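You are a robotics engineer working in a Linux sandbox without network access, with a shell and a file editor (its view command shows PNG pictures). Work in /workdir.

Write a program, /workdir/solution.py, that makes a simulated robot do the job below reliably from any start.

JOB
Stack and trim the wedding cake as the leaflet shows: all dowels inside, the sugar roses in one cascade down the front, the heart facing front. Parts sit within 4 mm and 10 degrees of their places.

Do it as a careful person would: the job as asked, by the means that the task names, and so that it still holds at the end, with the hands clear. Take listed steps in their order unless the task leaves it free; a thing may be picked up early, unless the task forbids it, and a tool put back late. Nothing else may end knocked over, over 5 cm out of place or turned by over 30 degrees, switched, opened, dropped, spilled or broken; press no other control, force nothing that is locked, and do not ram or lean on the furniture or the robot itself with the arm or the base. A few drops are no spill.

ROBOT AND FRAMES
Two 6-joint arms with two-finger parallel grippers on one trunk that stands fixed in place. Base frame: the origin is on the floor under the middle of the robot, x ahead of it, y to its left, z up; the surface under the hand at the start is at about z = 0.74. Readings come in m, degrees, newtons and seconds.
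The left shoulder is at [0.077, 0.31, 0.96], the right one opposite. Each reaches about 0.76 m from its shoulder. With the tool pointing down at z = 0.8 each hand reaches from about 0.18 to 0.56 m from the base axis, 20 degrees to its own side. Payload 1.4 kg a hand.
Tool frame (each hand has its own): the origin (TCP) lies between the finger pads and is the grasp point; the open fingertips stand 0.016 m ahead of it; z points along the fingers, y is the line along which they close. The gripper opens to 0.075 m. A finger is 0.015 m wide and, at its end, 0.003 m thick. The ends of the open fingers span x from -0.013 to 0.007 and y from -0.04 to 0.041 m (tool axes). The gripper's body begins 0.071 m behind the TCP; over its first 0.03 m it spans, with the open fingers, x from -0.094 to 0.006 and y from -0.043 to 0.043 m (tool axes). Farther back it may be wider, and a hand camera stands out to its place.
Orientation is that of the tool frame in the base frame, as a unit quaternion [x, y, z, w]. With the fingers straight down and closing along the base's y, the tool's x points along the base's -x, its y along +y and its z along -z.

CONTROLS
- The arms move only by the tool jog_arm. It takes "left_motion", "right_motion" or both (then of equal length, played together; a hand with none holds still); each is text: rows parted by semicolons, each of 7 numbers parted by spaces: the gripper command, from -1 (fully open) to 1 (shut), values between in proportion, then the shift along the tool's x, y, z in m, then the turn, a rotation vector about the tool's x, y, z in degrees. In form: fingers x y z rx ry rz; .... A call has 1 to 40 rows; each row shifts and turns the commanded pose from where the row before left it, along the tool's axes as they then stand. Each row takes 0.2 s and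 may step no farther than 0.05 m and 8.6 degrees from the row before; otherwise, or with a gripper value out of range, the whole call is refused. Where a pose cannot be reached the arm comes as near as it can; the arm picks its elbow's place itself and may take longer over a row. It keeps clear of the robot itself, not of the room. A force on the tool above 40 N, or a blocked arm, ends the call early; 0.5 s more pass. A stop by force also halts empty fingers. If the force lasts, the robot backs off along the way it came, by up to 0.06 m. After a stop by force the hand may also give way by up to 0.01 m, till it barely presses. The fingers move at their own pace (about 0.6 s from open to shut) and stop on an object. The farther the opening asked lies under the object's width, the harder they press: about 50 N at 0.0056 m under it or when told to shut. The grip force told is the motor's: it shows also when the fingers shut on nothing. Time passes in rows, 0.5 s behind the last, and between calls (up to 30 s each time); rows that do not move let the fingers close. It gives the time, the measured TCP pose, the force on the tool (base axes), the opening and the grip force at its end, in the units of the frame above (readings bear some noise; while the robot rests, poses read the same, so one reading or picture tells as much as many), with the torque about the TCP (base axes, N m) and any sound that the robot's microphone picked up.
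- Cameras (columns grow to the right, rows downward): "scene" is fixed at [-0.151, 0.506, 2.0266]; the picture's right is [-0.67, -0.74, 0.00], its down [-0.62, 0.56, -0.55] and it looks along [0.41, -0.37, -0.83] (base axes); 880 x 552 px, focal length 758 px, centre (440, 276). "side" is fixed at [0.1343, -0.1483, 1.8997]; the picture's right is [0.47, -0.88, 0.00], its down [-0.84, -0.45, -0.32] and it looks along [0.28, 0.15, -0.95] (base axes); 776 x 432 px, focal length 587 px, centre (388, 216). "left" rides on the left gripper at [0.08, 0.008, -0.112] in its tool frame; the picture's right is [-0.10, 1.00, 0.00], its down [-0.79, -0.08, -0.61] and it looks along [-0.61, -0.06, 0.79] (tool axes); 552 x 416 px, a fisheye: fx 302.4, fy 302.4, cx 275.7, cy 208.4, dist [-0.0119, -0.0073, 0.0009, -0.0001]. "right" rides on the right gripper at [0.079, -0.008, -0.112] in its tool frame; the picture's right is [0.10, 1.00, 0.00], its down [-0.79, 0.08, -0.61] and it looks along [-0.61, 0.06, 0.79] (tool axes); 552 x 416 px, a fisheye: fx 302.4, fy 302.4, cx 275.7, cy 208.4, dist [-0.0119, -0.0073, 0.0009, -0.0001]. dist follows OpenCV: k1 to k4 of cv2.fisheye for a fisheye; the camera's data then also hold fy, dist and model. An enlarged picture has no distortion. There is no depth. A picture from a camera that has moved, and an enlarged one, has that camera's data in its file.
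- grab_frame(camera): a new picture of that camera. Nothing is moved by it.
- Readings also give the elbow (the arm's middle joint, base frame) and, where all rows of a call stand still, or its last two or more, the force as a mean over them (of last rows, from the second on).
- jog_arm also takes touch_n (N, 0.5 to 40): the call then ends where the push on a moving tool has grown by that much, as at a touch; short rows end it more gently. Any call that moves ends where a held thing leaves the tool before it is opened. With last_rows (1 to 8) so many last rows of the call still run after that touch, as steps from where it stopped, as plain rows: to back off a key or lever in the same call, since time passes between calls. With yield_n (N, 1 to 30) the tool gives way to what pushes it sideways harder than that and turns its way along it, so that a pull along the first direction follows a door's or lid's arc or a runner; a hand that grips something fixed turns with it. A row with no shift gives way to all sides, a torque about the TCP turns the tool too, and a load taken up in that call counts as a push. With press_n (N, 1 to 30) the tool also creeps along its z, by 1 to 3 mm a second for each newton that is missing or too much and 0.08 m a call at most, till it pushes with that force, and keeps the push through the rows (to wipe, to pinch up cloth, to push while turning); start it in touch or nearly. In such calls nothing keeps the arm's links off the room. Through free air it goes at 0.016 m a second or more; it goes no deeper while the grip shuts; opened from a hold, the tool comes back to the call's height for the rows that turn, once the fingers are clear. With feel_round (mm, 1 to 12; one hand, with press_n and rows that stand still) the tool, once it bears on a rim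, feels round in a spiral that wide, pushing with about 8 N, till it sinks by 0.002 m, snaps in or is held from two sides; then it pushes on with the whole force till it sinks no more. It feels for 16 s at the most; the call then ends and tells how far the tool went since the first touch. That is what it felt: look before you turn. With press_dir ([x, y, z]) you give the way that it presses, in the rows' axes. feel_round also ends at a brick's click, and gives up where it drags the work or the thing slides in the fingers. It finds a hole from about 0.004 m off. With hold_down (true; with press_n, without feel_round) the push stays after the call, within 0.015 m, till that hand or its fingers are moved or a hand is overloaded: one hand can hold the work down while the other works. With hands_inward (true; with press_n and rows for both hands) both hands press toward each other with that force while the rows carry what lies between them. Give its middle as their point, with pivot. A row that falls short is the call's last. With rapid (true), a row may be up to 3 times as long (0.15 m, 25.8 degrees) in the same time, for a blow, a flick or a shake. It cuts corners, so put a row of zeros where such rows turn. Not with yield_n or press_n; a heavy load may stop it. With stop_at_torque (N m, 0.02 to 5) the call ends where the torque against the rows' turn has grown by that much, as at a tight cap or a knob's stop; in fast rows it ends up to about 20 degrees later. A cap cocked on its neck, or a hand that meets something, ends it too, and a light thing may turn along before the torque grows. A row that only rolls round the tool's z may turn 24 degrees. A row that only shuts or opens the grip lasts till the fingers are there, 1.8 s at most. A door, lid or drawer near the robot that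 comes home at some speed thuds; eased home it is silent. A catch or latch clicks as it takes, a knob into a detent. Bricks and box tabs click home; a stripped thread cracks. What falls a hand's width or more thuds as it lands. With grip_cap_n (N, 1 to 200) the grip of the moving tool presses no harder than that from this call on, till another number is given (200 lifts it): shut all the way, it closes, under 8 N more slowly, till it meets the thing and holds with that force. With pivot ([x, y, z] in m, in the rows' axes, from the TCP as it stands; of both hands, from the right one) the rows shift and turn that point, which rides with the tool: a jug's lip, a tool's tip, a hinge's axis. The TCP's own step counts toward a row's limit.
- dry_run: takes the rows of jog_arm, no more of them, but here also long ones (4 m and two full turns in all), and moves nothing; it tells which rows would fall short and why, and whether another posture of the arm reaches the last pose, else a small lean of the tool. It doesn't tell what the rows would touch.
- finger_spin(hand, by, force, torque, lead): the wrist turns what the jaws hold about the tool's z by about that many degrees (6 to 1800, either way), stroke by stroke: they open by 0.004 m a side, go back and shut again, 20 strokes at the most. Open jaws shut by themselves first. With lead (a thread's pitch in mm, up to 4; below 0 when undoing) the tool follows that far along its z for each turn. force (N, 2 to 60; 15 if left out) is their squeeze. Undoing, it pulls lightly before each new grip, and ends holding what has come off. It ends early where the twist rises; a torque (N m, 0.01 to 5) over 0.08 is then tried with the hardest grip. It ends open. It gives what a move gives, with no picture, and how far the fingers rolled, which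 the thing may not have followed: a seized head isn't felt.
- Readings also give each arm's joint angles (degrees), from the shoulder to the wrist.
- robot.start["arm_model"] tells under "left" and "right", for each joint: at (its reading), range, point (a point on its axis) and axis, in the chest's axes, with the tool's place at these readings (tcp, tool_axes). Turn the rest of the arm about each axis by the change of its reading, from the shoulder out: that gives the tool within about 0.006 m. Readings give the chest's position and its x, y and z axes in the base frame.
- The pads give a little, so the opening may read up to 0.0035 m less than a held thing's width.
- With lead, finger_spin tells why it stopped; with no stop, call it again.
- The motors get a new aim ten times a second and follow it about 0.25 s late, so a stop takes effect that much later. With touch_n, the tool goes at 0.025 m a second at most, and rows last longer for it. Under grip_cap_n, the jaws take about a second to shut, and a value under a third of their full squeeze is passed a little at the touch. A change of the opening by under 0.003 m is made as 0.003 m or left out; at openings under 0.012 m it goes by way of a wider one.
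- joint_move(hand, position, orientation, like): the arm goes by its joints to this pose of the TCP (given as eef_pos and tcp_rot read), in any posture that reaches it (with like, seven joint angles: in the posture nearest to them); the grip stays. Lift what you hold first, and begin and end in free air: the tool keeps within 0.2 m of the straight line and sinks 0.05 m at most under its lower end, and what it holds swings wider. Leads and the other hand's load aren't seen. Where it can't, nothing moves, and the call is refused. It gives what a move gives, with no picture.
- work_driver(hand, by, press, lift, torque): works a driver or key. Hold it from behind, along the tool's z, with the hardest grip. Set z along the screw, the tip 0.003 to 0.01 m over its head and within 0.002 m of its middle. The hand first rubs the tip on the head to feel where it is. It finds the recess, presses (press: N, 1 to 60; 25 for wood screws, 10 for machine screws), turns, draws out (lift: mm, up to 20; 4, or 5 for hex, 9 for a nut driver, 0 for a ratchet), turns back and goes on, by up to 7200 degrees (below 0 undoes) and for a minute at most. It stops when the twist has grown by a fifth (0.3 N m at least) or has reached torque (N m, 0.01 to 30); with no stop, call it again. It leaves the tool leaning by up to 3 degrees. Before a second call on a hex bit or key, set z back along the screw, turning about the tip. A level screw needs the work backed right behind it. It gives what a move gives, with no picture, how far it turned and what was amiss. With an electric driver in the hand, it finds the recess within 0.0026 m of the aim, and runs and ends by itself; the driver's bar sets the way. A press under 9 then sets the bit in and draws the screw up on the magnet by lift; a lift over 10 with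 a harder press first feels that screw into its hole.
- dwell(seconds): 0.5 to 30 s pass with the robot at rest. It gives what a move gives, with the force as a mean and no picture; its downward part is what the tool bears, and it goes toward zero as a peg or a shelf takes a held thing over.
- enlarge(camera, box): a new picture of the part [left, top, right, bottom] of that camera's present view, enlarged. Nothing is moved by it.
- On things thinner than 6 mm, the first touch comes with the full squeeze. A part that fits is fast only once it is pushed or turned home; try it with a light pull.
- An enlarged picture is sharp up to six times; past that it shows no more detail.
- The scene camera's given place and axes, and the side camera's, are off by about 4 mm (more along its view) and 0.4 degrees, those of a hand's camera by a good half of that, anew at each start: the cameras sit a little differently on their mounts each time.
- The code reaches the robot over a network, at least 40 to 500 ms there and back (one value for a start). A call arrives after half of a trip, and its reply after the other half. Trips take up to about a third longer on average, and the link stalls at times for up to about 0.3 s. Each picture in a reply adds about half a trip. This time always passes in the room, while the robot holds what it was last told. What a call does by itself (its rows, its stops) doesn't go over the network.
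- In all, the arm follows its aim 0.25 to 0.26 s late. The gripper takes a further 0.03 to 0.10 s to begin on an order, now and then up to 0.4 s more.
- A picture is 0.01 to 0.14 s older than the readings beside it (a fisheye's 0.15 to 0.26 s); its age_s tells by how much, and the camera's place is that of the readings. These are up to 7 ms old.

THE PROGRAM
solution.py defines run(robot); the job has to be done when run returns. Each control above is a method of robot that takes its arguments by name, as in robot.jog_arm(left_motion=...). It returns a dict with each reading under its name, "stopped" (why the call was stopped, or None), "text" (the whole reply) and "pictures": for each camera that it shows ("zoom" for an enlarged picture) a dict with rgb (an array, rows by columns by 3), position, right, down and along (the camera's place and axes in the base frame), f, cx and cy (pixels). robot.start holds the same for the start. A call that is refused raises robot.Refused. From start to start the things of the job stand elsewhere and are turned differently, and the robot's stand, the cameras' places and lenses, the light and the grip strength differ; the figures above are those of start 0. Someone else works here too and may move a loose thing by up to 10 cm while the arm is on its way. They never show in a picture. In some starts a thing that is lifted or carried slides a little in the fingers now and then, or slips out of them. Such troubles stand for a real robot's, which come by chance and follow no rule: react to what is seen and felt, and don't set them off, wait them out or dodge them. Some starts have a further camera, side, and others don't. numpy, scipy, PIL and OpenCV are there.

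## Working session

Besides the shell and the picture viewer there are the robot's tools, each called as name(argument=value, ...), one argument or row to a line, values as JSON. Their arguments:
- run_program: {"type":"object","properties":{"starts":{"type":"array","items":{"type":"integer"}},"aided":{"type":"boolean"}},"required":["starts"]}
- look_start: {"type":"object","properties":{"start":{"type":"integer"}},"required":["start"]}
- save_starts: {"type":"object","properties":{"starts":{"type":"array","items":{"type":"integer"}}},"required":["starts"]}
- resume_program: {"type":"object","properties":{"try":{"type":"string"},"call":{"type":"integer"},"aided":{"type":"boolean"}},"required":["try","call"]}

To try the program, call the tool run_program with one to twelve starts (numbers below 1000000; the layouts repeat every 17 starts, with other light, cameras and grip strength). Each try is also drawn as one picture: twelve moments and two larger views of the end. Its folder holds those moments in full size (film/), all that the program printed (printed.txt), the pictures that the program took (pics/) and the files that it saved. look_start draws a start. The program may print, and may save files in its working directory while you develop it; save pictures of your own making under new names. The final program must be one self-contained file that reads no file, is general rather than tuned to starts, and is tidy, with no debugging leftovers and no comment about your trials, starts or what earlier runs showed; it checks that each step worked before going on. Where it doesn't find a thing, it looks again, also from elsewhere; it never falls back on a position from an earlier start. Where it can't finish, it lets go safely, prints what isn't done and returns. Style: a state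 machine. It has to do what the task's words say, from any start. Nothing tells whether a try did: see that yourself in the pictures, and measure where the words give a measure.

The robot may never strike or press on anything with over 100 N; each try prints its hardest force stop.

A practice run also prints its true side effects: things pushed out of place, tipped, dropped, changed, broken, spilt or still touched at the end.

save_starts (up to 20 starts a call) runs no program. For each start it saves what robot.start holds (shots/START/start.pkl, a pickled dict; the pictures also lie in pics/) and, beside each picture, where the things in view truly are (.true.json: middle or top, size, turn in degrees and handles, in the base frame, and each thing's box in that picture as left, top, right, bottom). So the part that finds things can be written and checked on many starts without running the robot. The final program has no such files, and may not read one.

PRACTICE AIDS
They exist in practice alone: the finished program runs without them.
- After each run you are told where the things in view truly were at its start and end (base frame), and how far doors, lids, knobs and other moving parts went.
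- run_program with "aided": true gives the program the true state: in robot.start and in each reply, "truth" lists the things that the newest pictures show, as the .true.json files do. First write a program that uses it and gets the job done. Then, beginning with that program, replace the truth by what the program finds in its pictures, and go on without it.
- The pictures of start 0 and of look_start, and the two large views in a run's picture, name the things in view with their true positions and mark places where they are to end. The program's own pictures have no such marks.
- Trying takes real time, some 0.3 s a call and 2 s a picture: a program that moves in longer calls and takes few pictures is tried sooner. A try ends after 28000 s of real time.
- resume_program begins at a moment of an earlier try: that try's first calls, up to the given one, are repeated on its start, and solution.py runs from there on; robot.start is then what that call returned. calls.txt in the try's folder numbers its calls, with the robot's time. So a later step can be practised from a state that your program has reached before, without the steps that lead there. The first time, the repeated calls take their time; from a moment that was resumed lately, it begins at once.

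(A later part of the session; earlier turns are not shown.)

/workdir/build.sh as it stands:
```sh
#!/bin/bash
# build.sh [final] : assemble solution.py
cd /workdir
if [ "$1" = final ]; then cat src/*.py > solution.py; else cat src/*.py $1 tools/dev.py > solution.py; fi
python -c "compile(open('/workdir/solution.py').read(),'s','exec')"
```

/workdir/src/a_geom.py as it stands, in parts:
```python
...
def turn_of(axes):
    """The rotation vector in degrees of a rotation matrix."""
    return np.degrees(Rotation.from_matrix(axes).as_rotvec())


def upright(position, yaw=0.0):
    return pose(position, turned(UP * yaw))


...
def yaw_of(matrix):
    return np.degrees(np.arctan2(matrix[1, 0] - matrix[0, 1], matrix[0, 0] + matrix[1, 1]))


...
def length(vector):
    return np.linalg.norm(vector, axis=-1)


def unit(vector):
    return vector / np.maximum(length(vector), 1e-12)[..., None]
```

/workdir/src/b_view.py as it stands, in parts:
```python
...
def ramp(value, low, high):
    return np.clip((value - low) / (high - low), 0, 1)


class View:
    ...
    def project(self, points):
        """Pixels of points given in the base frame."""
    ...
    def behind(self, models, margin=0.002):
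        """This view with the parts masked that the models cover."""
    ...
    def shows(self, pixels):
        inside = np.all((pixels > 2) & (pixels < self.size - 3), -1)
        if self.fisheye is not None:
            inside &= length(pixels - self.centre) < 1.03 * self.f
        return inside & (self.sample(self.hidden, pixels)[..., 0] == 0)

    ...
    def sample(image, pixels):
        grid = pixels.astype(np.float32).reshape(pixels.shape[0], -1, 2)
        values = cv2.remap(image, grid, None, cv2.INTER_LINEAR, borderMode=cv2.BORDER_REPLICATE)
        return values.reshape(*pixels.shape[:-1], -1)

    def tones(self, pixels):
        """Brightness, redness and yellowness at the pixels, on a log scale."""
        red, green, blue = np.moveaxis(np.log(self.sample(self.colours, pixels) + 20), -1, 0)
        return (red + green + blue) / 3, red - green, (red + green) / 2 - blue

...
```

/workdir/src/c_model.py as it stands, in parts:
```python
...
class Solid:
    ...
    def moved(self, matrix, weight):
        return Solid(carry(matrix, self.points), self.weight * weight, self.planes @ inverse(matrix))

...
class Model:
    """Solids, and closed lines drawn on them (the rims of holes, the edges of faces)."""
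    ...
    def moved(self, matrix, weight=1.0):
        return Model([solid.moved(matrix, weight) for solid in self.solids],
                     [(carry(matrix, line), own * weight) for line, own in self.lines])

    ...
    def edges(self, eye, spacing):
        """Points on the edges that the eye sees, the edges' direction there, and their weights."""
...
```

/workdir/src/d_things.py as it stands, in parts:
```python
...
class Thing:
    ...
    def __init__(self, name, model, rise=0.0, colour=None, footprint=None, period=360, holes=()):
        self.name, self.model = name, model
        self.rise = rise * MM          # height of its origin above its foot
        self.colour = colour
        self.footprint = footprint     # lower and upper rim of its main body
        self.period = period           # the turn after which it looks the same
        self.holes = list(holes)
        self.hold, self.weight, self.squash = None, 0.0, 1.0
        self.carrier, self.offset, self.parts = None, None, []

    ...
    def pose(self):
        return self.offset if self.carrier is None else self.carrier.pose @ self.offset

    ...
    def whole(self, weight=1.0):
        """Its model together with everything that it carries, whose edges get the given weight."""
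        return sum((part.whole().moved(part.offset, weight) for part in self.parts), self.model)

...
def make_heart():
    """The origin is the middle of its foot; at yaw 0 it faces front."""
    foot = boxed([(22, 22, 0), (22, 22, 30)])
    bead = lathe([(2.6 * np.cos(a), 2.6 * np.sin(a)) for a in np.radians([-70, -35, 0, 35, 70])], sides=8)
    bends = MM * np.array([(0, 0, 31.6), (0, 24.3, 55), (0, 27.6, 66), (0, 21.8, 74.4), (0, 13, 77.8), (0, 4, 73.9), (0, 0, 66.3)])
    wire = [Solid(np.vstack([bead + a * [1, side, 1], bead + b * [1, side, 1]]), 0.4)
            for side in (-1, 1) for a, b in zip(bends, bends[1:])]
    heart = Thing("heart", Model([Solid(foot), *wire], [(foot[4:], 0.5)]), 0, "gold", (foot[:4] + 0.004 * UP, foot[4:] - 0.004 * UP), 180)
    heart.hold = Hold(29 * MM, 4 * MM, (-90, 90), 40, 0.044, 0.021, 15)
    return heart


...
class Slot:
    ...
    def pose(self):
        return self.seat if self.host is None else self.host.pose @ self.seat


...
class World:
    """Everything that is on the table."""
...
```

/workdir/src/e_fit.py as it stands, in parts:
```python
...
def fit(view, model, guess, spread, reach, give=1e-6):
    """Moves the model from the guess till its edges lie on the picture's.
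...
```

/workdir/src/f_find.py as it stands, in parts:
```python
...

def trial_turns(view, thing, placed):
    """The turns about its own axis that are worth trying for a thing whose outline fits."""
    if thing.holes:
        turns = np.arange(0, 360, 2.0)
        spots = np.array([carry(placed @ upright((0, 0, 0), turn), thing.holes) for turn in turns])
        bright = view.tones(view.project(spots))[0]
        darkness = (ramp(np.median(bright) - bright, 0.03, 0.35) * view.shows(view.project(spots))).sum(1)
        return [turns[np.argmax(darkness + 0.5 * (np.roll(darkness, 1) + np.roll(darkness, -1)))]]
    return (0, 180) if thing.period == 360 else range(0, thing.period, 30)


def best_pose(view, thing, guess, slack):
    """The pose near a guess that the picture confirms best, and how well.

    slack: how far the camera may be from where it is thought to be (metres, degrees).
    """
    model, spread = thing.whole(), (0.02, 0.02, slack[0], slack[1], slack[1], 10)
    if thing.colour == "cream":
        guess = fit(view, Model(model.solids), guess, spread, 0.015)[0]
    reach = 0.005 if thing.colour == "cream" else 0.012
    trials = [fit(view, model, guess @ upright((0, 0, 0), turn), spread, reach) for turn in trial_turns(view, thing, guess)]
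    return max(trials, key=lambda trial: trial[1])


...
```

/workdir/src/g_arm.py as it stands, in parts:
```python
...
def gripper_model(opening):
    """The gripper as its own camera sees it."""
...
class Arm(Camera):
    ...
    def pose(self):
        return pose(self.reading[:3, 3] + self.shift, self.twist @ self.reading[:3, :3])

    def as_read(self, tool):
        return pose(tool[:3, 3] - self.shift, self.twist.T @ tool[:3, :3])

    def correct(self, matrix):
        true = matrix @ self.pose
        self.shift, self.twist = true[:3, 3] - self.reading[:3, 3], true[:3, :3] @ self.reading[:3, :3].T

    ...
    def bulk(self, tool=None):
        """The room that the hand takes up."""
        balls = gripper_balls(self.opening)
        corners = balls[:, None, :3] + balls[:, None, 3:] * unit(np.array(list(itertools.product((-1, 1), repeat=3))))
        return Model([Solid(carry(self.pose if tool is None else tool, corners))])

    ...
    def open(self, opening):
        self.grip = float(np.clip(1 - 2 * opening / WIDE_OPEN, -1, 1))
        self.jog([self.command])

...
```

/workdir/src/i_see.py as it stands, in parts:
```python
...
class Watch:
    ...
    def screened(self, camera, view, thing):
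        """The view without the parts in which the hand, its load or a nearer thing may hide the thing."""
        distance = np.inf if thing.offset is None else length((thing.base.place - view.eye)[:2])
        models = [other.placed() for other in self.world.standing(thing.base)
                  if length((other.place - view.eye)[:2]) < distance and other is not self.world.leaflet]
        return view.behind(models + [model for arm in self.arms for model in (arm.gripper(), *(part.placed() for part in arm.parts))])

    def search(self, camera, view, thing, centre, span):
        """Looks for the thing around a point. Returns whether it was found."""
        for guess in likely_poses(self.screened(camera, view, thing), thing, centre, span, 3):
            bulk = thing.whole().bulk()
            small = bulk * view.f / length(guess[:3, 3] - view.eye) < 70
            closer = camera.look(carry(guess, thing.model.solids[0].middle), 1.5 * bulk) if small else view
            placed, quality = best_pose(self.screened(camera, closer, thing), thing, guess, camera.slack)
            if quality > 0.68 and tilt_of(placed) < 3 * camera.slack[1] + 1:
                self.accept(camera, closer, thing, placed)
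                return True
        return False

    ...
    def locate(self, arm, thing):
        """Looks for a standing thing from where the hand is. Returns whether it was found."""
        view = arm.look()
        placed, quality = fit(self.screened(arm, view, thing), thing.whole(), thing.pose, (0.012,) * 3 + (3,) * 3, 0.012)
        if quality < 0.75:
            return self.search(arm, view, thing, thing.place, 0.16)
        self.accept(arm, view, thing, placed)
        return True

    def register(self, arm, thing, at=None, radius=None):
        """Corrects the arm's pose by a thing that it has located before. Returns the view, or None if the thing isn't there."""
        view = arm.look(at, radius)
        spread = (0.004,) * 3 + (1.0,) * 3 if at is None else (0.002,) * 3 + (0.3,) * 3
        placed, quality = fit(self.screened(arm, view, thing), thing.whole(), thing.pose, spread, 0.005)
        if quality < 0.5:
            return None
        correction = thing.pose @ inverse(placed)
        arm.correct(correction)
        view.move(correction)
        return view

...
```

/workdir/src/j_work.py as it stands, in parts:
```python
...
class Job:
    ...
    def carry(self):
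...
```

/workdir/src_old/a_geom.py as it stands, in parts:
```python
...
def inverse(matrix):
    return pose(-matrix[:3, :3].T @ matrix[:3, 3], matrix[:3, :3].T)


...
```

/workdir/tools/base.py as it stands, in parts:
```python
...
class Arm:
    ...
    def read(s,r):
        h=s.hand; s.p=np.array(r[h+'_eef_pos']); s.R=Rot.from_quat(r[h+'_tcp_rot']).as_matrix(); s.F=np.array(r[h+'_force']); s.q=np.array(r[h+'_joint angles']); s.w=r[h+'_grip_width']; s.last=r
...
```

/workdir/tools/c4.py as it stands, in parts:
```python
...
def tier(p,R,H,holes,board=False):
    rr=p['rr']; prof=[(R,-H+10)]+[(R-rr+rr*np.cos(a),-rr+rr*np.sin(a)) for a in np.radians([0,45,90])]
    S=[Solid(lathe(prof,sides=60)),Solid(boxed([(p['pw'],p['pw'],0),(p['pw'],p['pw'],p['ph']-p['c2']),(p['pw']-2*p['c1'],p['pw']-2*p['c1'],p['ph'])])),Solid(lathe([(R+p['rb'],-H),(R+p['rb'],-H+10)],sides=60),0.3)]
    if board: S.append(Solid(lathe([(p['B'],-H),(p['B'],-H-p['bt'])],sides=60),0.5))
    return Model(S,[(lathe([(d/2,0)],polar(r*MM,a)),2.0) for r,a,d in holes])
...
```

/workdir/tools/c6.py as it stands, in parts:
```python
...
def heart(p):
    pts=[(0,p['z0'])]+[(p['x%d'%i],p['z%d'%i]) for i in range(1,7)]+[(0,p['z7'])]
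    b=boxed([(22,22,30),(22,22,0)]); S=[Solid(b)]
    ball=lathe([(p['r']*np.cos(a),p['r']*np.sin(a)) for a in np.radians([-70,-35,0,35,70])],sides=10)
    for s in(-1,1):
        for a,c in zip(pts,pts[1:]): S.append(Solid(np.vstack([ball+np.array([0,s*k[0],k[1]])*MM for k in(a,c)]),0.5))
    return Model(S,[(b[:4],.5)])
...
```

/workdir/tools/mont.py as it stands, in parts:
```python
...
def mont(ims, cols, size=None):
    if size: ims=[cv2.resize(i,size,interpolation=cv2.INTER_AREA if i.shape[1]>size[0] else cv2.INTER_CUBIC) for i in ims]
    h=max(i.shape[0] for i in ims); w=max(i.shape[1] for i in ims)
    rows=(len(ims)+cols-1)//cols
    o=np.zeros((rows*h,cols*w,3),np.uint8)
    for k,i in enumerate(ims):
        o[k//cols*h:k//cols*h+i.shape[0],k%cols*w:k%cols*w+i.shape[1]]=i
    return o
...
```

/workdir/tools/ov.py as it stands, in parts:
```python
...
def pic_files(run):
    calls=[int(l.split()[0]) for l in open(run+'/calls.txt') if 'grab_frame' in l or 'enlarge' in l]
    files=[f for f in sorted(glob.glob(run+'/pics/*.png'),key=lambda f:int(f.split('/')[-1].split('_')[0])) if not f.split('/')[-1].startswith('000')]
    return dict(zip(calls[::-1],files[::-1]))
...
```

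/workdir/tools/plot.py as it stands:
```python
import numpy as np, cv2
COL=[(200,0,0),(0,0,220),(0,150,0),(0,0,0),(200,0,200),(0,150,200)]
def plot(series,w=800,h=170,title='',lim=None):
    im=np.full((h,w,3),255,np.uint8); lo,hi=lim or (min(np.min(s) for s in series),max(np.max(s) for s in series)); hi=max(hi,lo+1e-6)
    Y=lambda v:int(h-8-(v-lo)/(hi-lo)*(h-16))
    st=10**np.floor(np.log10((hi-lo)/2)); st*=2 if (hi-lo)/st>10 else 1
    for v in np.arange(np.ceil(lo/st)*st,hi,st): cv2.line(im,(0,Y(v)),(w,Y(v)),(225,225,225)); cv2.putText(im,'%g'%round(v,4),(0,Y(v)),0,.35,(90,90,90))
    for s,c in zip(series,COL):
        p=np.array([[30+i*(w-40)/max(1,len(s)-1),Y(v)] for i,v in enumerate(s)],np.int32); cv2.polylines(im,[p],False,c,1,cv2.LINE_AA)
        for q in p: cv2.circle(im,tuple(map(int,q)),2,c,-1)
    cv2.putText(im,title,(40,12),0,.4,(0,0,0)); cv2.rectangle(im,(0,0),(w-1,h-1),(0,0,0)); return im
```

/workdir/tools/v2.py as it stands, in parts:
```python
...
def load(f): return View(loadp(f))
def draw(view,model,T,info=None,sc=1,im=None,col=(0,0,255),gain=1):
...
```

View /workdir/my/m1.png

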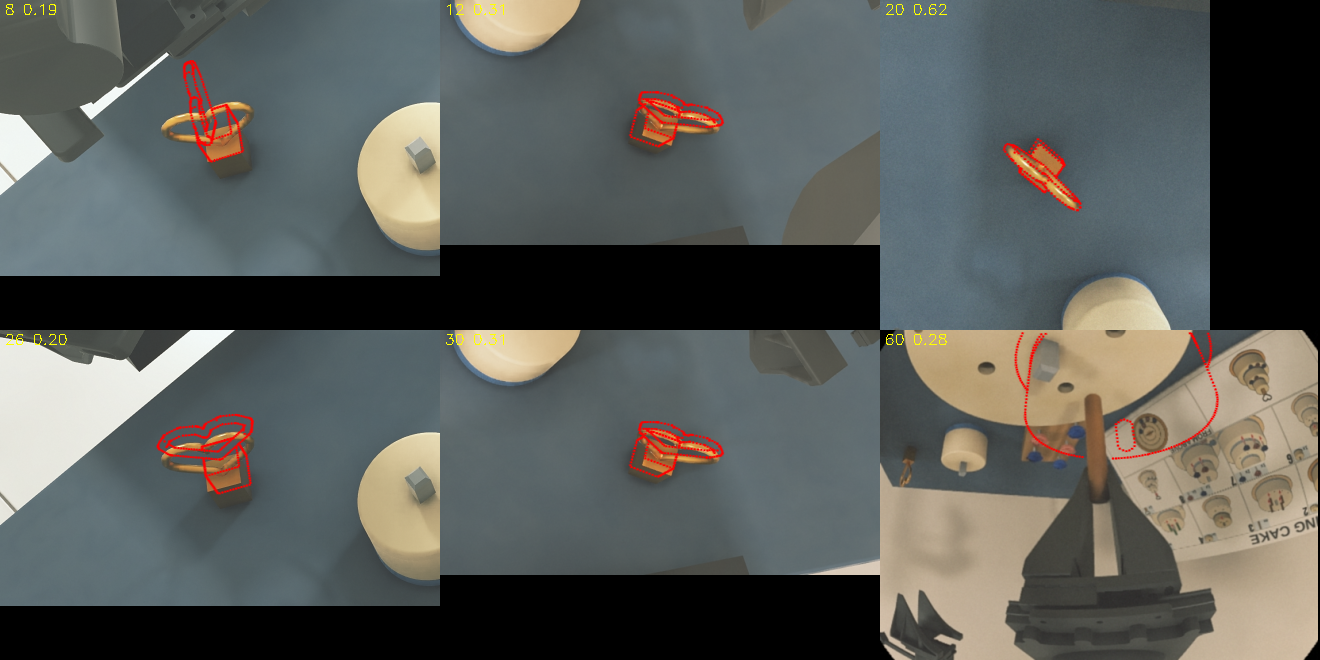

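```bash
cd /workdir; python - <<'E'
def sub(f,a,b):
    s=open(f).read(); assert s.count(a)==1,(f,a,s.count(a)); open(f,'w').write(s.replace(a,b))
s=open('src/e_fit.py').read().rstrip('\n')+'''


def likely_shifts(view, model, guess, limits, step):
    """Shifts within the limits that bring the model's edges near the picture's, with their scores, the best first."""
    local, directions, weights = model.edges(carry(inverse(guess), view.eye), max(0.002, model.bulk() / 25))
    points, directions = carry(guess, local), directions @ guess[:3, :3].T
    shown = np.flatnonzero(view.shows(view.project(points))) if len(points) else []
    if len(shown) < 10:
        return []
    shown = shown[::1 + len(shown) // 120]
    points, directions, weights = points[shown], directions[shown], weights[shown]
    across = 0.7 * step * unit(np.cross(directions, points - view.eye))
    aside = view.project(points + across) - view.project(points)
    shifts = np.array(list(itertools.product(*(step * np.arange(-count, count + 1) for count in (np.array(limits) / step).round()))))
    pixels = view.project(points + shifts[:, None])
    left, right = view.sample(view.colours, pixels + aside), view.sample(view.colours, pixels - aside)
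    strength = ramp(length(left - right) / ((left + right).mean(-1) / 2 + 60), 0.03, 0.3) * view.shows(pixels)
    scores, found = strength @ weights / weights.sum(), []
    while len(found) < 3 and scores.max() > 0:
        best = scores.argmax()
        found.append((scores[best], shifts[best]))
        scores[length(shifts - shifts[best]) < 2.1 * step] = 0
    return found


def seek(view, model, guesses, spread, tries=4):
    """Like fit, but for several guesses that may each be off by twice the spread."""
    limits = 2 * np.array(spread[:3])
    step = min(limits.max() / 5, model.bulk() / 12)
    limits = np.minimum(limits, 7 * step)
    starts = [(score, pose(shift) @ guess) for guess in guesses for score, shift in likely_shifts(view, model, guess, limits, step)]
    best = guesses[0], 0.0
    for _, start in sorted(starts, key=lambda start: -start[0])[:tries]:
        best = max(best, fit(view, model, start, spread, 1.6 * step), key=lambda trial: trial[1])
        if best[1] > 0.9:
            break
    return best


'''
open('src/e_fit.py','w').write(s)
sub('src/f_find.py','''    model, spread = thing.whole(), (0.02, 0.02, slack[0], slack[1], slack[1], 10)
    if thing.colour == "cream":
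        guess = fit(view, Model(model.solids), guess, spread, 0.015)[0]
    reach = 0.005 if thing.colour == "cream" else 0.012
    trials = [fit(view, model, guess @ upright((0, 0, 0), turn), spread, reach) for turn in trial_turns(view, thing, guess)]
    return max(trials, key=lambda trial: trial[1])
''','''    model, spread = thing.whole(), (0.012, 0.012, slack[0], slack[1], slack[1], 10)
    if thing.colour != "cream":
        turns = (0, 180) if thing.period == 360 else range(0, thing.period, 15)
        return seek(view, model, [guess @ upright((0, 0, 0), turn) for turn in turns], spread, 6)
    guess = seek(view, Model(model.solids), [guess], spread)[0]
    turns = [turn_by_holes(view, thing, guess)] if thing.holes else range(0, thing.period, 30)
    return max((fit(view, model, guess @ upright((0, 0, 0), turn), spread, 0.005) for turn in turns), key=lambda trial: trial[1])
''')
s=open('src/f_find.py').read()
a=s.index('def trial_turns'); b=s.index('def best_pose')
s=s[:a]+'''def turn_by_holes(view, tier, placed):
    """The turn about its own axis that brings a tier's holes onto dark spots."""
    turns = np.arange(0, 360, 2.0)
    pixels = view.project(np.array([carry(placed @ upright((0, 0, 0), turn), tier.holes) for turn in turns]))
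    bright = view.tones(pixels)[0]
    darkness = (ramp(np.median(bright) - bright, 0.03, 0.35) * view.shows(pixels)).sum(1)
    return turns[np.argmax(darkness + 0.5 * (np.roll(darkness, 1) + np.roll(darkness, -1)))]


'''+s[b:]
open('src/f_find.py','w').write(s)
sub('src/i_see.py',"fit(self.screened(arm, view, thing), thing.whole(), thing.pose, (0.012,) * 3 + (3,) * 3, 0.012)","seek(self.screened(arm, view, thing), thing.whole(), [thing.pose], (0.012,) * 3 + (3,) * 3)")
E
cat > /tmp/t.py <<'E'
exec(open('/workdir/tools/v2.py').read())
from ov import pic_files
np.set_printoptions(precision=1)
P=pic_files('/workdir/runs/018_start6'); W=World(); ims=[]; rng=np.random.default_rng(0)
for n in (8,12,20,26,30):
    v=load(P[n]); out=[]; t0=time.time()
    for k in range(4):
        T,q=best_pose(v,W.heart,upright([0.251,-0.439,0.74]+np.r_[rng.normal(0,0.006,2),0]),(0.004,0.5) if n!=20 else (0.015,3)); out.append('%.2f %s %.0f'%(q,T[:3,3]*1000,yaw_of(T)%180))
    print(n,out,time.time()-t0); ims.append(draw(v,W.heart.model,T,'%.2f'%q,sc=440/v.size[0]))
v=load(P[60]); v=v.behind([gripper_model(0.011).moved(pose(v.eye,v.axes.T)@inverse(pose([.08,.008,-.112],np.array([[-0.10, 1.00, 0.00],[-0.79, -0.08, -0.61],[-0.61, -0.06, 0.79]]).T)))])
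for k in range(6):
    G=upright([0.4,-0.05,0.85]+rng.normal(0,0.007,3)*(k>0)); t0=time.time()
    T,q=seek(v,W.large.model,[G],(0.012,)*3+(3,)*3); print(q,T[:3,3]*1000,turn_of(T[:3,:3]),time.time()-t0)
ims.append(draw(v,W.large.model,T,'%.2f'%q,sc=440/v.size[0]))
cv2.imwrite('/workdir/my/m1.png',mont(ims,3))
E
python /tmp/t.py
```

```text
8 ['0.78 [ 253.8 -429.6  733. ] 148', '0.77 [ 253.9 -429.6  733. ] 148', '0.78 [ 253.9 -429.6  733. ] 148', '0.78 [ 253.9 -429.6  733.1] 148'] 0.9063098430633545
12 ['0.76 [ 248.9 -440.6  737.3] 148', '0.76 [ 247.7 -436.9  745.6] 148', '0.76 [ 248.2 -438.7  741.6] 148', '0.77 [ 248.9 -440.6  737.2] 148'] 0.8472752571105957
20 ['0.60 [ 256.5 -449.5  735.3] 149', '0.60 [ 256.2 -449.6  736.8] 149', '0.62 [ 255.3 -449.9  740.2] 149', '0.62 [ 255.3 -450.   740.1] 149'] 0.9093821048736572
26 ['0.77 [ 258.5 -430.4  741.6] 148', '0.77 [ 256.8 -430.1  738.6] 148', '0.77 [ 258.5 -430.4  741.7] 148', '0.77 [ 258.4 -430.4  741.4] 148'] 0.901465654373169
30 ['0.77 [ 248.2 -438.5  741.8] 148', '0.77 [ 249.4 -442.3  733.2] 148', '0.77 [ 248.2 -438.5  741.8] 148', '0.77 [ 248.2 -438.5  741.8] 148'] 0.8417742252349854
0.9190544412607451 [396.8 -69.9 860.6] [-4.  -1.5  1.1] 0.04048323631286621
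0.9222614840989399 [396.8 -69.9 860.6] [-4.  -1.5  1.1] 0.03942990303039551
0.9209645010046885 [396.8 -69.9 860.6] [-4.  -1.5  1.1] 0.045366525650024414
0.9252669039145908 [396.8 -69.9 860.6] [-4.  -1.5  1.1] 0.03807830810546875
0.9190544412607451 [396.8 -69.9 860.6] [-4.  -1.5  1.1] 0.03446483612060547
0.9163582531458179 [396.8 -69.9 860.6] [-4.  -1.5  1.1] 0.04130244255065918
```

View /workdir/my/m1.png

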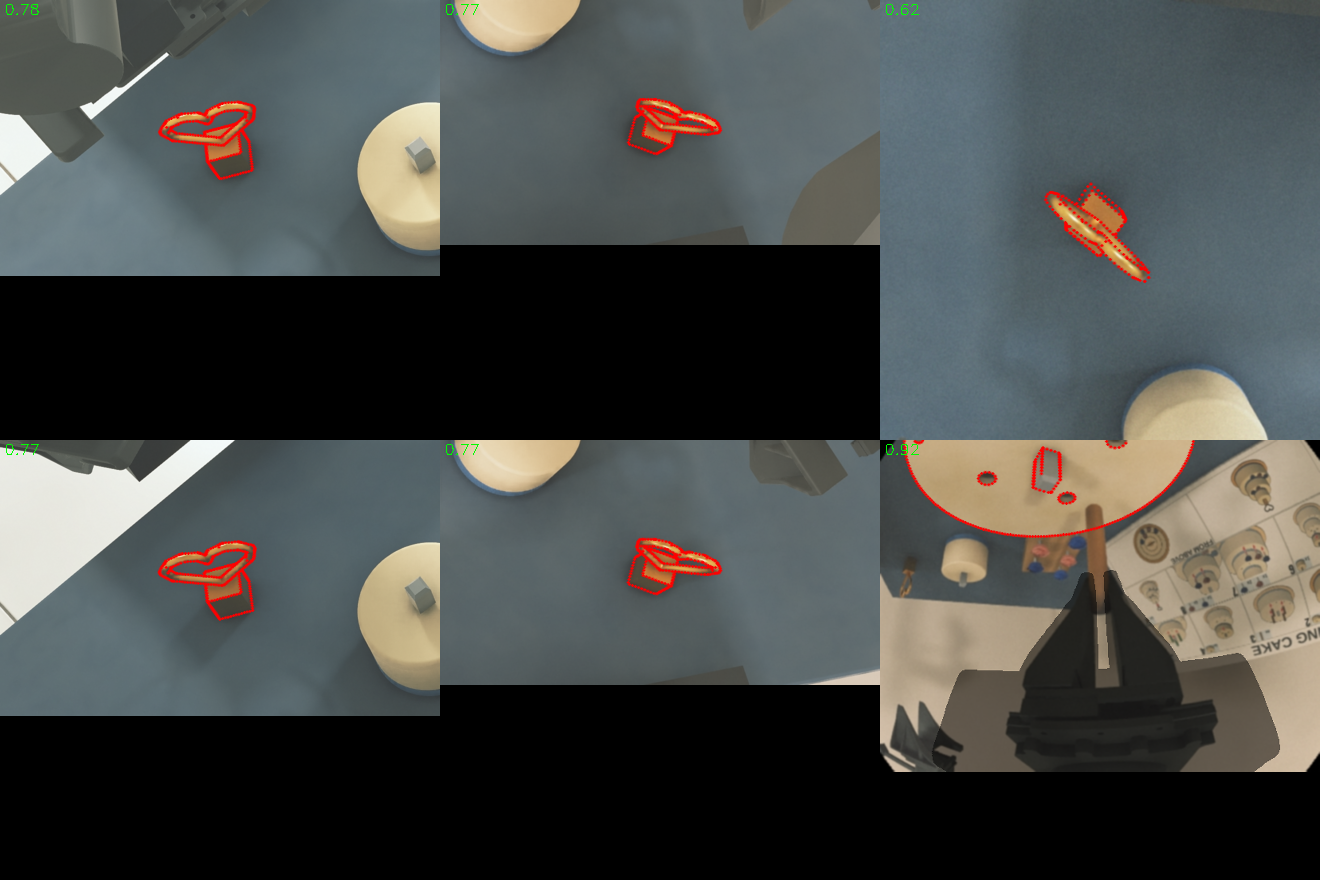

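```bash
cd /workdir; python - <<'E'
def sub(f,a,b):
    s=open(f).read(); assert s.count(a)==1,(f,a,s.count(a)); open(f,'w').write(s.replace(a,b))
f='src/g_arm.py'
sub(f,"self.twist @ self.reading[:3, :3])","self.reading[:3, :3] @ self.twist)")
sub(f,"self.twist.T @ tool[:3, :3])","tool[:3, :3] @ self.twist.T)")
sub(f,"true[:3, :3] @ self.reading[:3, :3].T","self.reading[:3, :3].T @ true[:3, :3]")
f='src/d_things.py'
sub(f,"        self.hold, self.weight, self.squash = None, 0.0, 1.0\n","        self.sure = 0.68               # the share of its edges that a picture must confirm\n        self.hold, self.weight, self.squash = None, 0.0, 1.0\n")
sub(f,"    heart.hold = ","    heart.sure = 0.53\n    heart.hold = ")
f='src/i_see.py'
sub(f,"quality > 0.68 and","quality > thing.sure and")
sub(f,"if quality < 0.75:\n            return self.search","if quality < thing.sure:\n            return self.search")
sub(f,"[thing.pose], (0.012,) * 3","[thing.pose], (0.015,) * 3")
sub(f,"        if quality < 0.5:\n            return None","        if quality < 0.75 * thing.sure:\n            return None")
E
./build.sh
```

```text
(no output)
```

run_program(
  starts=[6],
)

```text
start 6: the program crashed; ended at 198 s after 195 calls; force stops 0; side effects: tier middle is still touched; picture: runs/019_start6/film.png
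truly, at the start (base frame, m): long dowel middle [0.549, 0.301, 0.786], turned -86.0 degrees; long dowel middle [0.552, 0.251, 0.786], turned -86.0 degrees; long dowel middle [0.556, 0.201, 0.786], turned -86.0 degrees; long dowel middle [0.559, 0.151, 0.786], turned -86.0 degrees; medium cake tier middle [0.324, 0.238, 0.786], turned -18.0 degrees; short dowel middle [0.501, 0.272, 0.777], turned -86.0 degrees; short dowel middle [0.504, 0.223, 0.777], turned -86.0 degrees; short dowel middle [0.507, 0.173, 0.777], turned -86.0 degrees; small cake tier middle [0.374, -0.364, 0.78], turned 82.0 degrees; blue sugar rose middle [0.532, -0.226, 0.775], turned -76.0 degrees; pink sugar rose middle [0.546, -0.285, 0.775], turned -76.0 degrees; blue sugar rose middle [0.56, -0.343, 0.775], turned -76.0 degrees; pink sugar rose middle [0.487, -0.268, 0.775], turned -76.0 degrees; blue sugar rose middle [0.501, -0.326, 0.775], turned -76.0 degrees; heart topper middle [0.251, -0.439, 0.78], turned 58.0 degrees; sugar flower block middle [0.52, -0.291, 0.754], turned -76.0 degrees
truly, at the end (base frame, m): long dowel middle [0.367, -0.018, 0.812], turned -136.0 degrees; long dowel middle [0.433, -0.083, 0.812], turned -121.0 degrees; long dowel middle [0.432, -0.017, 0.812], turned -102.0 degrees; long dowel middle [0.368, -0.082, 0.812], turned -125.0 degrees; medium cake tier middle [0.4, -0.053, 0.926], turned -114.0 degrees; short dowel middle [0.5, 0.273, 0.777], turned -86.0 degrees; short dowel middle [0.504, 0.223, 0.777], turned -86.0 degrees; short dowel middle [0.507, 0.173, 0.777], turned -86.0 degrees; small cake tier middle [0.374, -0.364, 0.78], turned 82.0 degrees; blue sugar rose middle [0.532, -0.226, 0.775], turned -76.0 degrees; pink sugar rose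 middle [0.546, -0.285, 0.775], turned -76.0 degrees; blue sugar rose middle [0.56, -0.343, 0.775], turned -76.0 degrees; pink sugar rose middle [0.487, -0.268, 0.775], turned -76.0 degrees; blue sugar rose middle [0.501, -0.326, 0.775], turned -76.0 degrees; heart topper middle [0.251, -0.439, 0.78], turned 58.0 degrees; large cake tier middle [0.4, -0.05, 0.81], turned -90.0 degrees
Traceback (most recent call last):
  File "solution.py", line 1364, in run
    try: _run(_Robot(robot))
         ~~~~^^^^^^^^^^^^^^^
  File "solution.py", line 1315, in run
    Job(robot).run()
    ~~~~~~~~~~~~~~^^
  File "solution.py", line 1136, in run
    state = state()
  File "solution.py", line 1286, in align
    raise Trouble("no way in")
<run_path>.Trouble: no way in
```

```bash
cd /workdir; grep -E "miss|plan" runs/019_start6/log.txt | grep -v grasp | head -26 | cut -c1-80 | paste - - ; awk '/plan medium/{f=1} f' runs/019_start6/log.txt | cut -c1-175 | head -60
```

```text
[ 12     9] missing [] [630.7 -76.2 738.8] ['blue rose', 'pink rose', 'blue rose	[ 12     9] plan long dowel True left 0.0 [-5.8 36. ] -40
[ 33    34] miss [-1.   0.6 11.4] tilt 0.9 yaw -1.0	[ 35    35] miss [ 0.2 -0.5  3.4] tilt 1.0 yaw -0.3
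[ 37    37] miss [ 0.9 -0.4 -8.2] tilt 0.9 yaw -0.1	[ 39    39] miss [  0.1  -0.8 -31.1] tilt 0.6 yaw -0.2
[ 43    42] plan long dowel True left 0.0 [-14.6  36. ] -20	[ 62    65] miss [ 0.5 -1.3 10.1] tilt 0.9 yaw -0.4
[ 64    67] miss [ 1.  -1.6  2.9] tilt 1.5 yaw -0.4	[ 66    68] miss [2.2 0.  1.8] tilt 0.9 yaw 0.1
[ 68    70] miss [-1.9  3.3  0.2] tilt 0.3 yaw 0.2	[ 70    71] miss [ 1.8 -3.3  7.8] tilt 1.2 yaw 0.2
[ 72    72] miss [-0.3 -1.   2.2] tilt 1.8 yaw -0.1	[ 74    74] miss [ 1.9 -1.5 -5. ] tilt 1.5 yaw 0.0
[ 76    77] miss [  1.2  -1.  -29.7] tilt 0.0 yaw -0.0	[ 80    80] plan long dowel True left 0.0 [-15.5  36. ] -30
[ 97    99] miss [-1.8 -0.8  7.5] tilt 0.7 yaw -0.4	[ 99   100] miss [-0.9 -2.2  3.3] tilt 1.1 yaw -0.7
[101   102] miss [-0.1  0.1  1. ] tilt 0.4 yaw -0.1	[103   104] miss [ 1.4 -1.8 -4.3] tilt 1.3 yaw -0.1
[105   106] miss [  0.9  -1.5 -27.9] tilt 0.5 yaw 0.1	[109   109] plan long dowel True left 0.0 [ 4.3 36. ] -50
[130   134] miss [ 0.3 -0.2 10.5] tilt 0.6 yaw 0.2	[132   135] miss [-1.1 -1.3  3.5] tilt 1.0 yaw -0.0
[134   137] miss [-2.6  0.3  1.5] tilt 0.7 yaw -0.1	[136   138] miss [ 0.3 -0.4  5. ] tilt 1.0 yaw -0.1
[144   145] plan medium tier True left 0.2 [27.2 28. ] 0
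[144   145] ===== approach
[145   150]   go left 6 [318.7 243.5 877. ] [27.2 28. ] err [ 1.6 -2.2 -0.2] 0.2 w 30.1
[146   150] locate left medium tier True q 0.99 [-4.3 -2.4  5.7] [-2.7  0.6  0.6] at [327.8 253.8 802. ] 72.8 corr [ 2.8 20.6 -6.1] [-2.4  2.4  2.7]
[146   150] ===== grip
[148   153]   go left 1 [327.8 253.8 845.5] [27.8 28. ] err [-0.   0.6 -1.3] 0.2 w 33.9
[149   153] register left medium tier wide  q 0.98 [ 0.3  0.7 -0. ] [ 0.1 -0.1 -0.4]
[150   154]   go left 1 [327.8 253.8 827.5] [27.8 28. ] err [-0.6  0.1  0.1] 0.2 w 33.9
[151   154] register left medium tier wide  q 0.96 [ 0. -0.  0.] [ 0.1  0.  -0. ]
[151   154] grasp miss [-2.9  0.4 -6.4]
[152   156]   go left 1 [327.8 253.8 820.5] [27.8 28. ] err [-0.6 -1.2  0.1] 0.4 w 33.9
[153   156] register left medium tier wide  q 0.96 [-0.1 -0.5 -0.1] [-0.1 -0.1  0. ]
[153   156] grasp miss [ 0.6 -0.4 -0.6]
[154   158] close left w 15.4 5.7
[155   161] w 14.200000000000001
[156   162]   go left 1 [327.6 253.3 849.8] [27.5 28.1] err [-1.1 -0.6  0.1] 0.8 w 14.1 F [ 0.8  0.  -6.9]
[157   162] see_held medium tier q 0.98 [-0.1  0.   0.4] [-0.2 -0.2  0.3] sq 0.833
[157   162] ===== carry
[158   167]   go left 6 [396.3 -42.4 985.1] [-44.8  27.9] err [-0.9  1.2 -0.8] 0.5 w 14.1
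[160   171]   go right 1 [ 267.4 -141.8  973.8] [40. 45.] err [ 0.1 -0.7 -5.8] 1.1 w 75.0
[161   171] locate right large tier True q 0.97 [-6.4 -5.3  4. ] [ 0.9 -1.3  0.3] at [396.7 -42.7 850. ] 0.4 corr [-3.6  1.8 -5.4] [0.1 1.6 0.3]
[162   171] see_held medium tier q 0.92 [ 0.9 -0.   2.2] [ 0.2 -2.1  0.1] sq 0.835
[163   171] register right large tier zoom  q 0.92 [-0.1 -0.   1.6] [ 0.1 -0.1 -0.1]
[163   171] see_load medium tier q 0.66 [-1.  -1.7 -5. ] [-0.1  2.7  0.3] corr [  1.5  18.7 -10.9] [-1.   4.4  1.1]
[163   171] ===== align
[164   173]   go left 1 [396.2 -42.3 974.4] [-44.6  25.7] err [ 0.1  0.9 -1.1] 0.0 w 14.1
[165   173] register right large tier zoom  q 0.92 [0.1 0.  0.2] [ 0. -0. -0.]
[165   173] see_load medium tier q 0.84 [ 0.5  0.5 -0.7] [-0.1  0.1 -0.4] corr [  2.   19.2 -11.6] [-0.7  4.4  1.4]
[165   173] miss [ 0.4  1.2 10.2] tilt 0.1 yaw -0.4
[166   174]   go left 1 [396.3 -42.2 966.4] [-44.9  25.7] err [0.2 0.5 2.6] 0.0 w 14.1
[167   174] register right large tier zoom  q 0.91 [ 0.1 -0.   0.2] [ 0. -0. -0.]
[167   174] see_load medium tier q 0.84 [0.1 0.1 0.2] [ 0.1  0.1 -0.2] corr [  2.1  19.4 -11.4] [-0.6  4.5  1.6]
[167   174] miss [0.2 0.8 6.8] tilt 0.1 yaw -0.6
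[168   176]   go left 1 [396.4 -42.3 954.4] [-45.2  25.6] err [ 2.6 -2.8  6.8] 1.5 w 14.1 F [ 7.2 -6.9  1.1]
[169   176] register right large tier zoom  q 0.93 [ 0.2 -0.   0.2] [ 0. -0. -0.]
[169   176] see_load medium tier q 0.82 [ 1.4 -1.  -1.1] [ 3.6  3.5 -1.3] corr [  3.5  18.4 -12.5] [-0.1  9.5  2.7]
[169   176] miss [ 0.4 -0.3 -2.2] tilt 3.6 yaw -2.0
[170   178]   go left 1 [396.2 -42.3 970.4] [-44.6  25.7] err [-0.8  0.8 -4.4] 0.9 w 14.1 F [ 7.  -4.9 -3.2]
[171   178] register right large tier zoom  q 0.91 [0.1 0.  0.3] [ 0. -0. -0.]
[171   178] see_load medium tier q 0.86 [-1.3  0.7 -1.8] [-0.9 -1.  -0.3] corr [  2.1  19.  -14.3] [0.  8.2 3.1]
[171   178] miss [-1.2  1.3  1.8] tilt 0.7 yaw -0.7
[172   180]   go left 1 [395.2 -42.1 966.4] [-45.2  26.3] err [-2.2  2.2  3.9] 0.4 w 14.1
[173   180] register right large tier zoom  q 0.91 [0.1 0.  0.2] [ 0. -0.  0.]
[173   180] see_load medium tier q 0.85 [ 0.1 -0.2  1.3] [ 0.1 -0.1  0. ] corr [  2.3  18.8 -13. ] [-0.1  8.2  3.1]
[173   180] miss [-2.4  2.4  9.2] tilt 0.5 yaw -0.5
[174   181]   go left 1 [395.5 -42.5 966.4] [-45.1  25.9] err [-0.4 -0.1  3.5] 0.3 w 14.1
[175   181] register right large tier zoom  q 0.91 [0.1 0.  0.2] [ 0. -0. -0.]
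[175   181] see_load medium tier q 0.86 [ 0.   0.4 -0.1] [-0.   0.  -0.2] corr [  2.3  19.2 -13.1] [0.  8.2 3.3]
[175   181] miss [-0.1  0.1  7.4] tilt 0.6 yaw -0.9
[176   183]   go left 1 [395.3 -42.3 966.4] [-45.4  26.2] err [-0.5  0.5 -1.5] 0.3 w 14.1
[177   183] register right large tier zoom  q 0.93 [0.1 0.  0.1] [ 0. -0. -0.]
[177   183] see_load medium tier q 0.88 [-0.1  0.1 -0.1] [ 0.1  0.  -0.1] corr [  2.2  19.3 -13.2] [0.  8.3 3.3]
[177   183] miss [-1.   1.   2.3] tilt 0.5 yaw -0.9
[178   184]   go left 1 [395.6 -42.7 954.4] [-45.5  25.8] err [ 3.4 -3.2  6.2] 1.4 w 14.1 F [ 1.7 -1.4  0.8]
[179   184] register right large tier zoom  q 0.93 [0.1 0.  0.1] [ 0. -0. -0.]
[179   184] see_load medium tier q 0.75 [ 0.3  1.  -0.4] [ 2.8  3.5 -0.6] corr [  2.5  20.3 -13.7] [ 0.7 12.8  3.7]
[179   184] miss [ 0.2  0.5 -2.1] tilt 3.0 yaw -1.4
[180   186]   go left 1 [396.2 -42.3 970.4] [-44.6  25.7] err [-0.2  1.  -5.4] 1.1 w 14.1 F [ 4.5 -3.7 -3.9]
[181   186] register right large tier zoom  q 0.92 [ 0.  -0.   0.2] [ 0. -0.  0.]
[181   186] see_load medium tier q 0.89 [ 0.3 -1.  -2.6] [ 0.1 -0.4 -0.2] corr [  2.8  19.3 -16.3] [ 0.5 12.6  4. ]
```

```bash
cd /workdir; python tools/ov.py 019_start6 3 480 157 162 167 169 179 193; tail -12 runs/019_start6/log.txt | cut -c1-170
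```

```text
[191   194] register right large tier zoom  q 0.93 [0.1 0.  0.1] [0. 0. 0.]
[191   194] see_load medium tier q 0.84 [0.7 0.3 0.5] [-0.2 -0.4 -0.6] corr [  3.3  19.2 -18.5] [ 1.7 14.9  6.2]
[191   194] miss [0.7 1.2 3.3] tilt 0.4 yaw -1.1
[192   196]   go left 1 [395.7 -42.3 954.4] [-45.7  26. ] err [ 2.1 -1.1  6.2] 0.8 w 14.1 F [ 2.7 -1.6 -0.5]
[193   196] register right large tier zoom  q 0.95 [0.1 0.  0.1] [ 0. -0. -0.]
[193   196] see_load medium tier q 0.60 [-0.2  1.7 -0.6] [0.8 1.4 0. ] corr [  3.1  21.  -19.1] [ 1.9 16.4  5.9]
[193   196] miss [ 0.8  1.2 -2.4] tilt 0.6 yaw -0.8
[194   198]   go left 1 [396.8 -42.9 970.4] [-45.3  25.1] err [-0.2  0.  -1.8] 0.2 w 13.8 F [-2.8  3.9 -4.4]
[195   198] register right large tier zoom  q 0.92 [0.  0.  0.1] [ 0. -0. -0.]
[195   198] see_load medium tier q 0.32 [ 1.7 -1.3 -2.6] [-2.1  1.6  1. ] corr [  3.1  21.  -19.1] [ 1.9 16.4  5.9]
[195   198] miss [-0.3  0.3  6.2] tilt 0.8 yaw -0.7
[195   198] cpu 13
```

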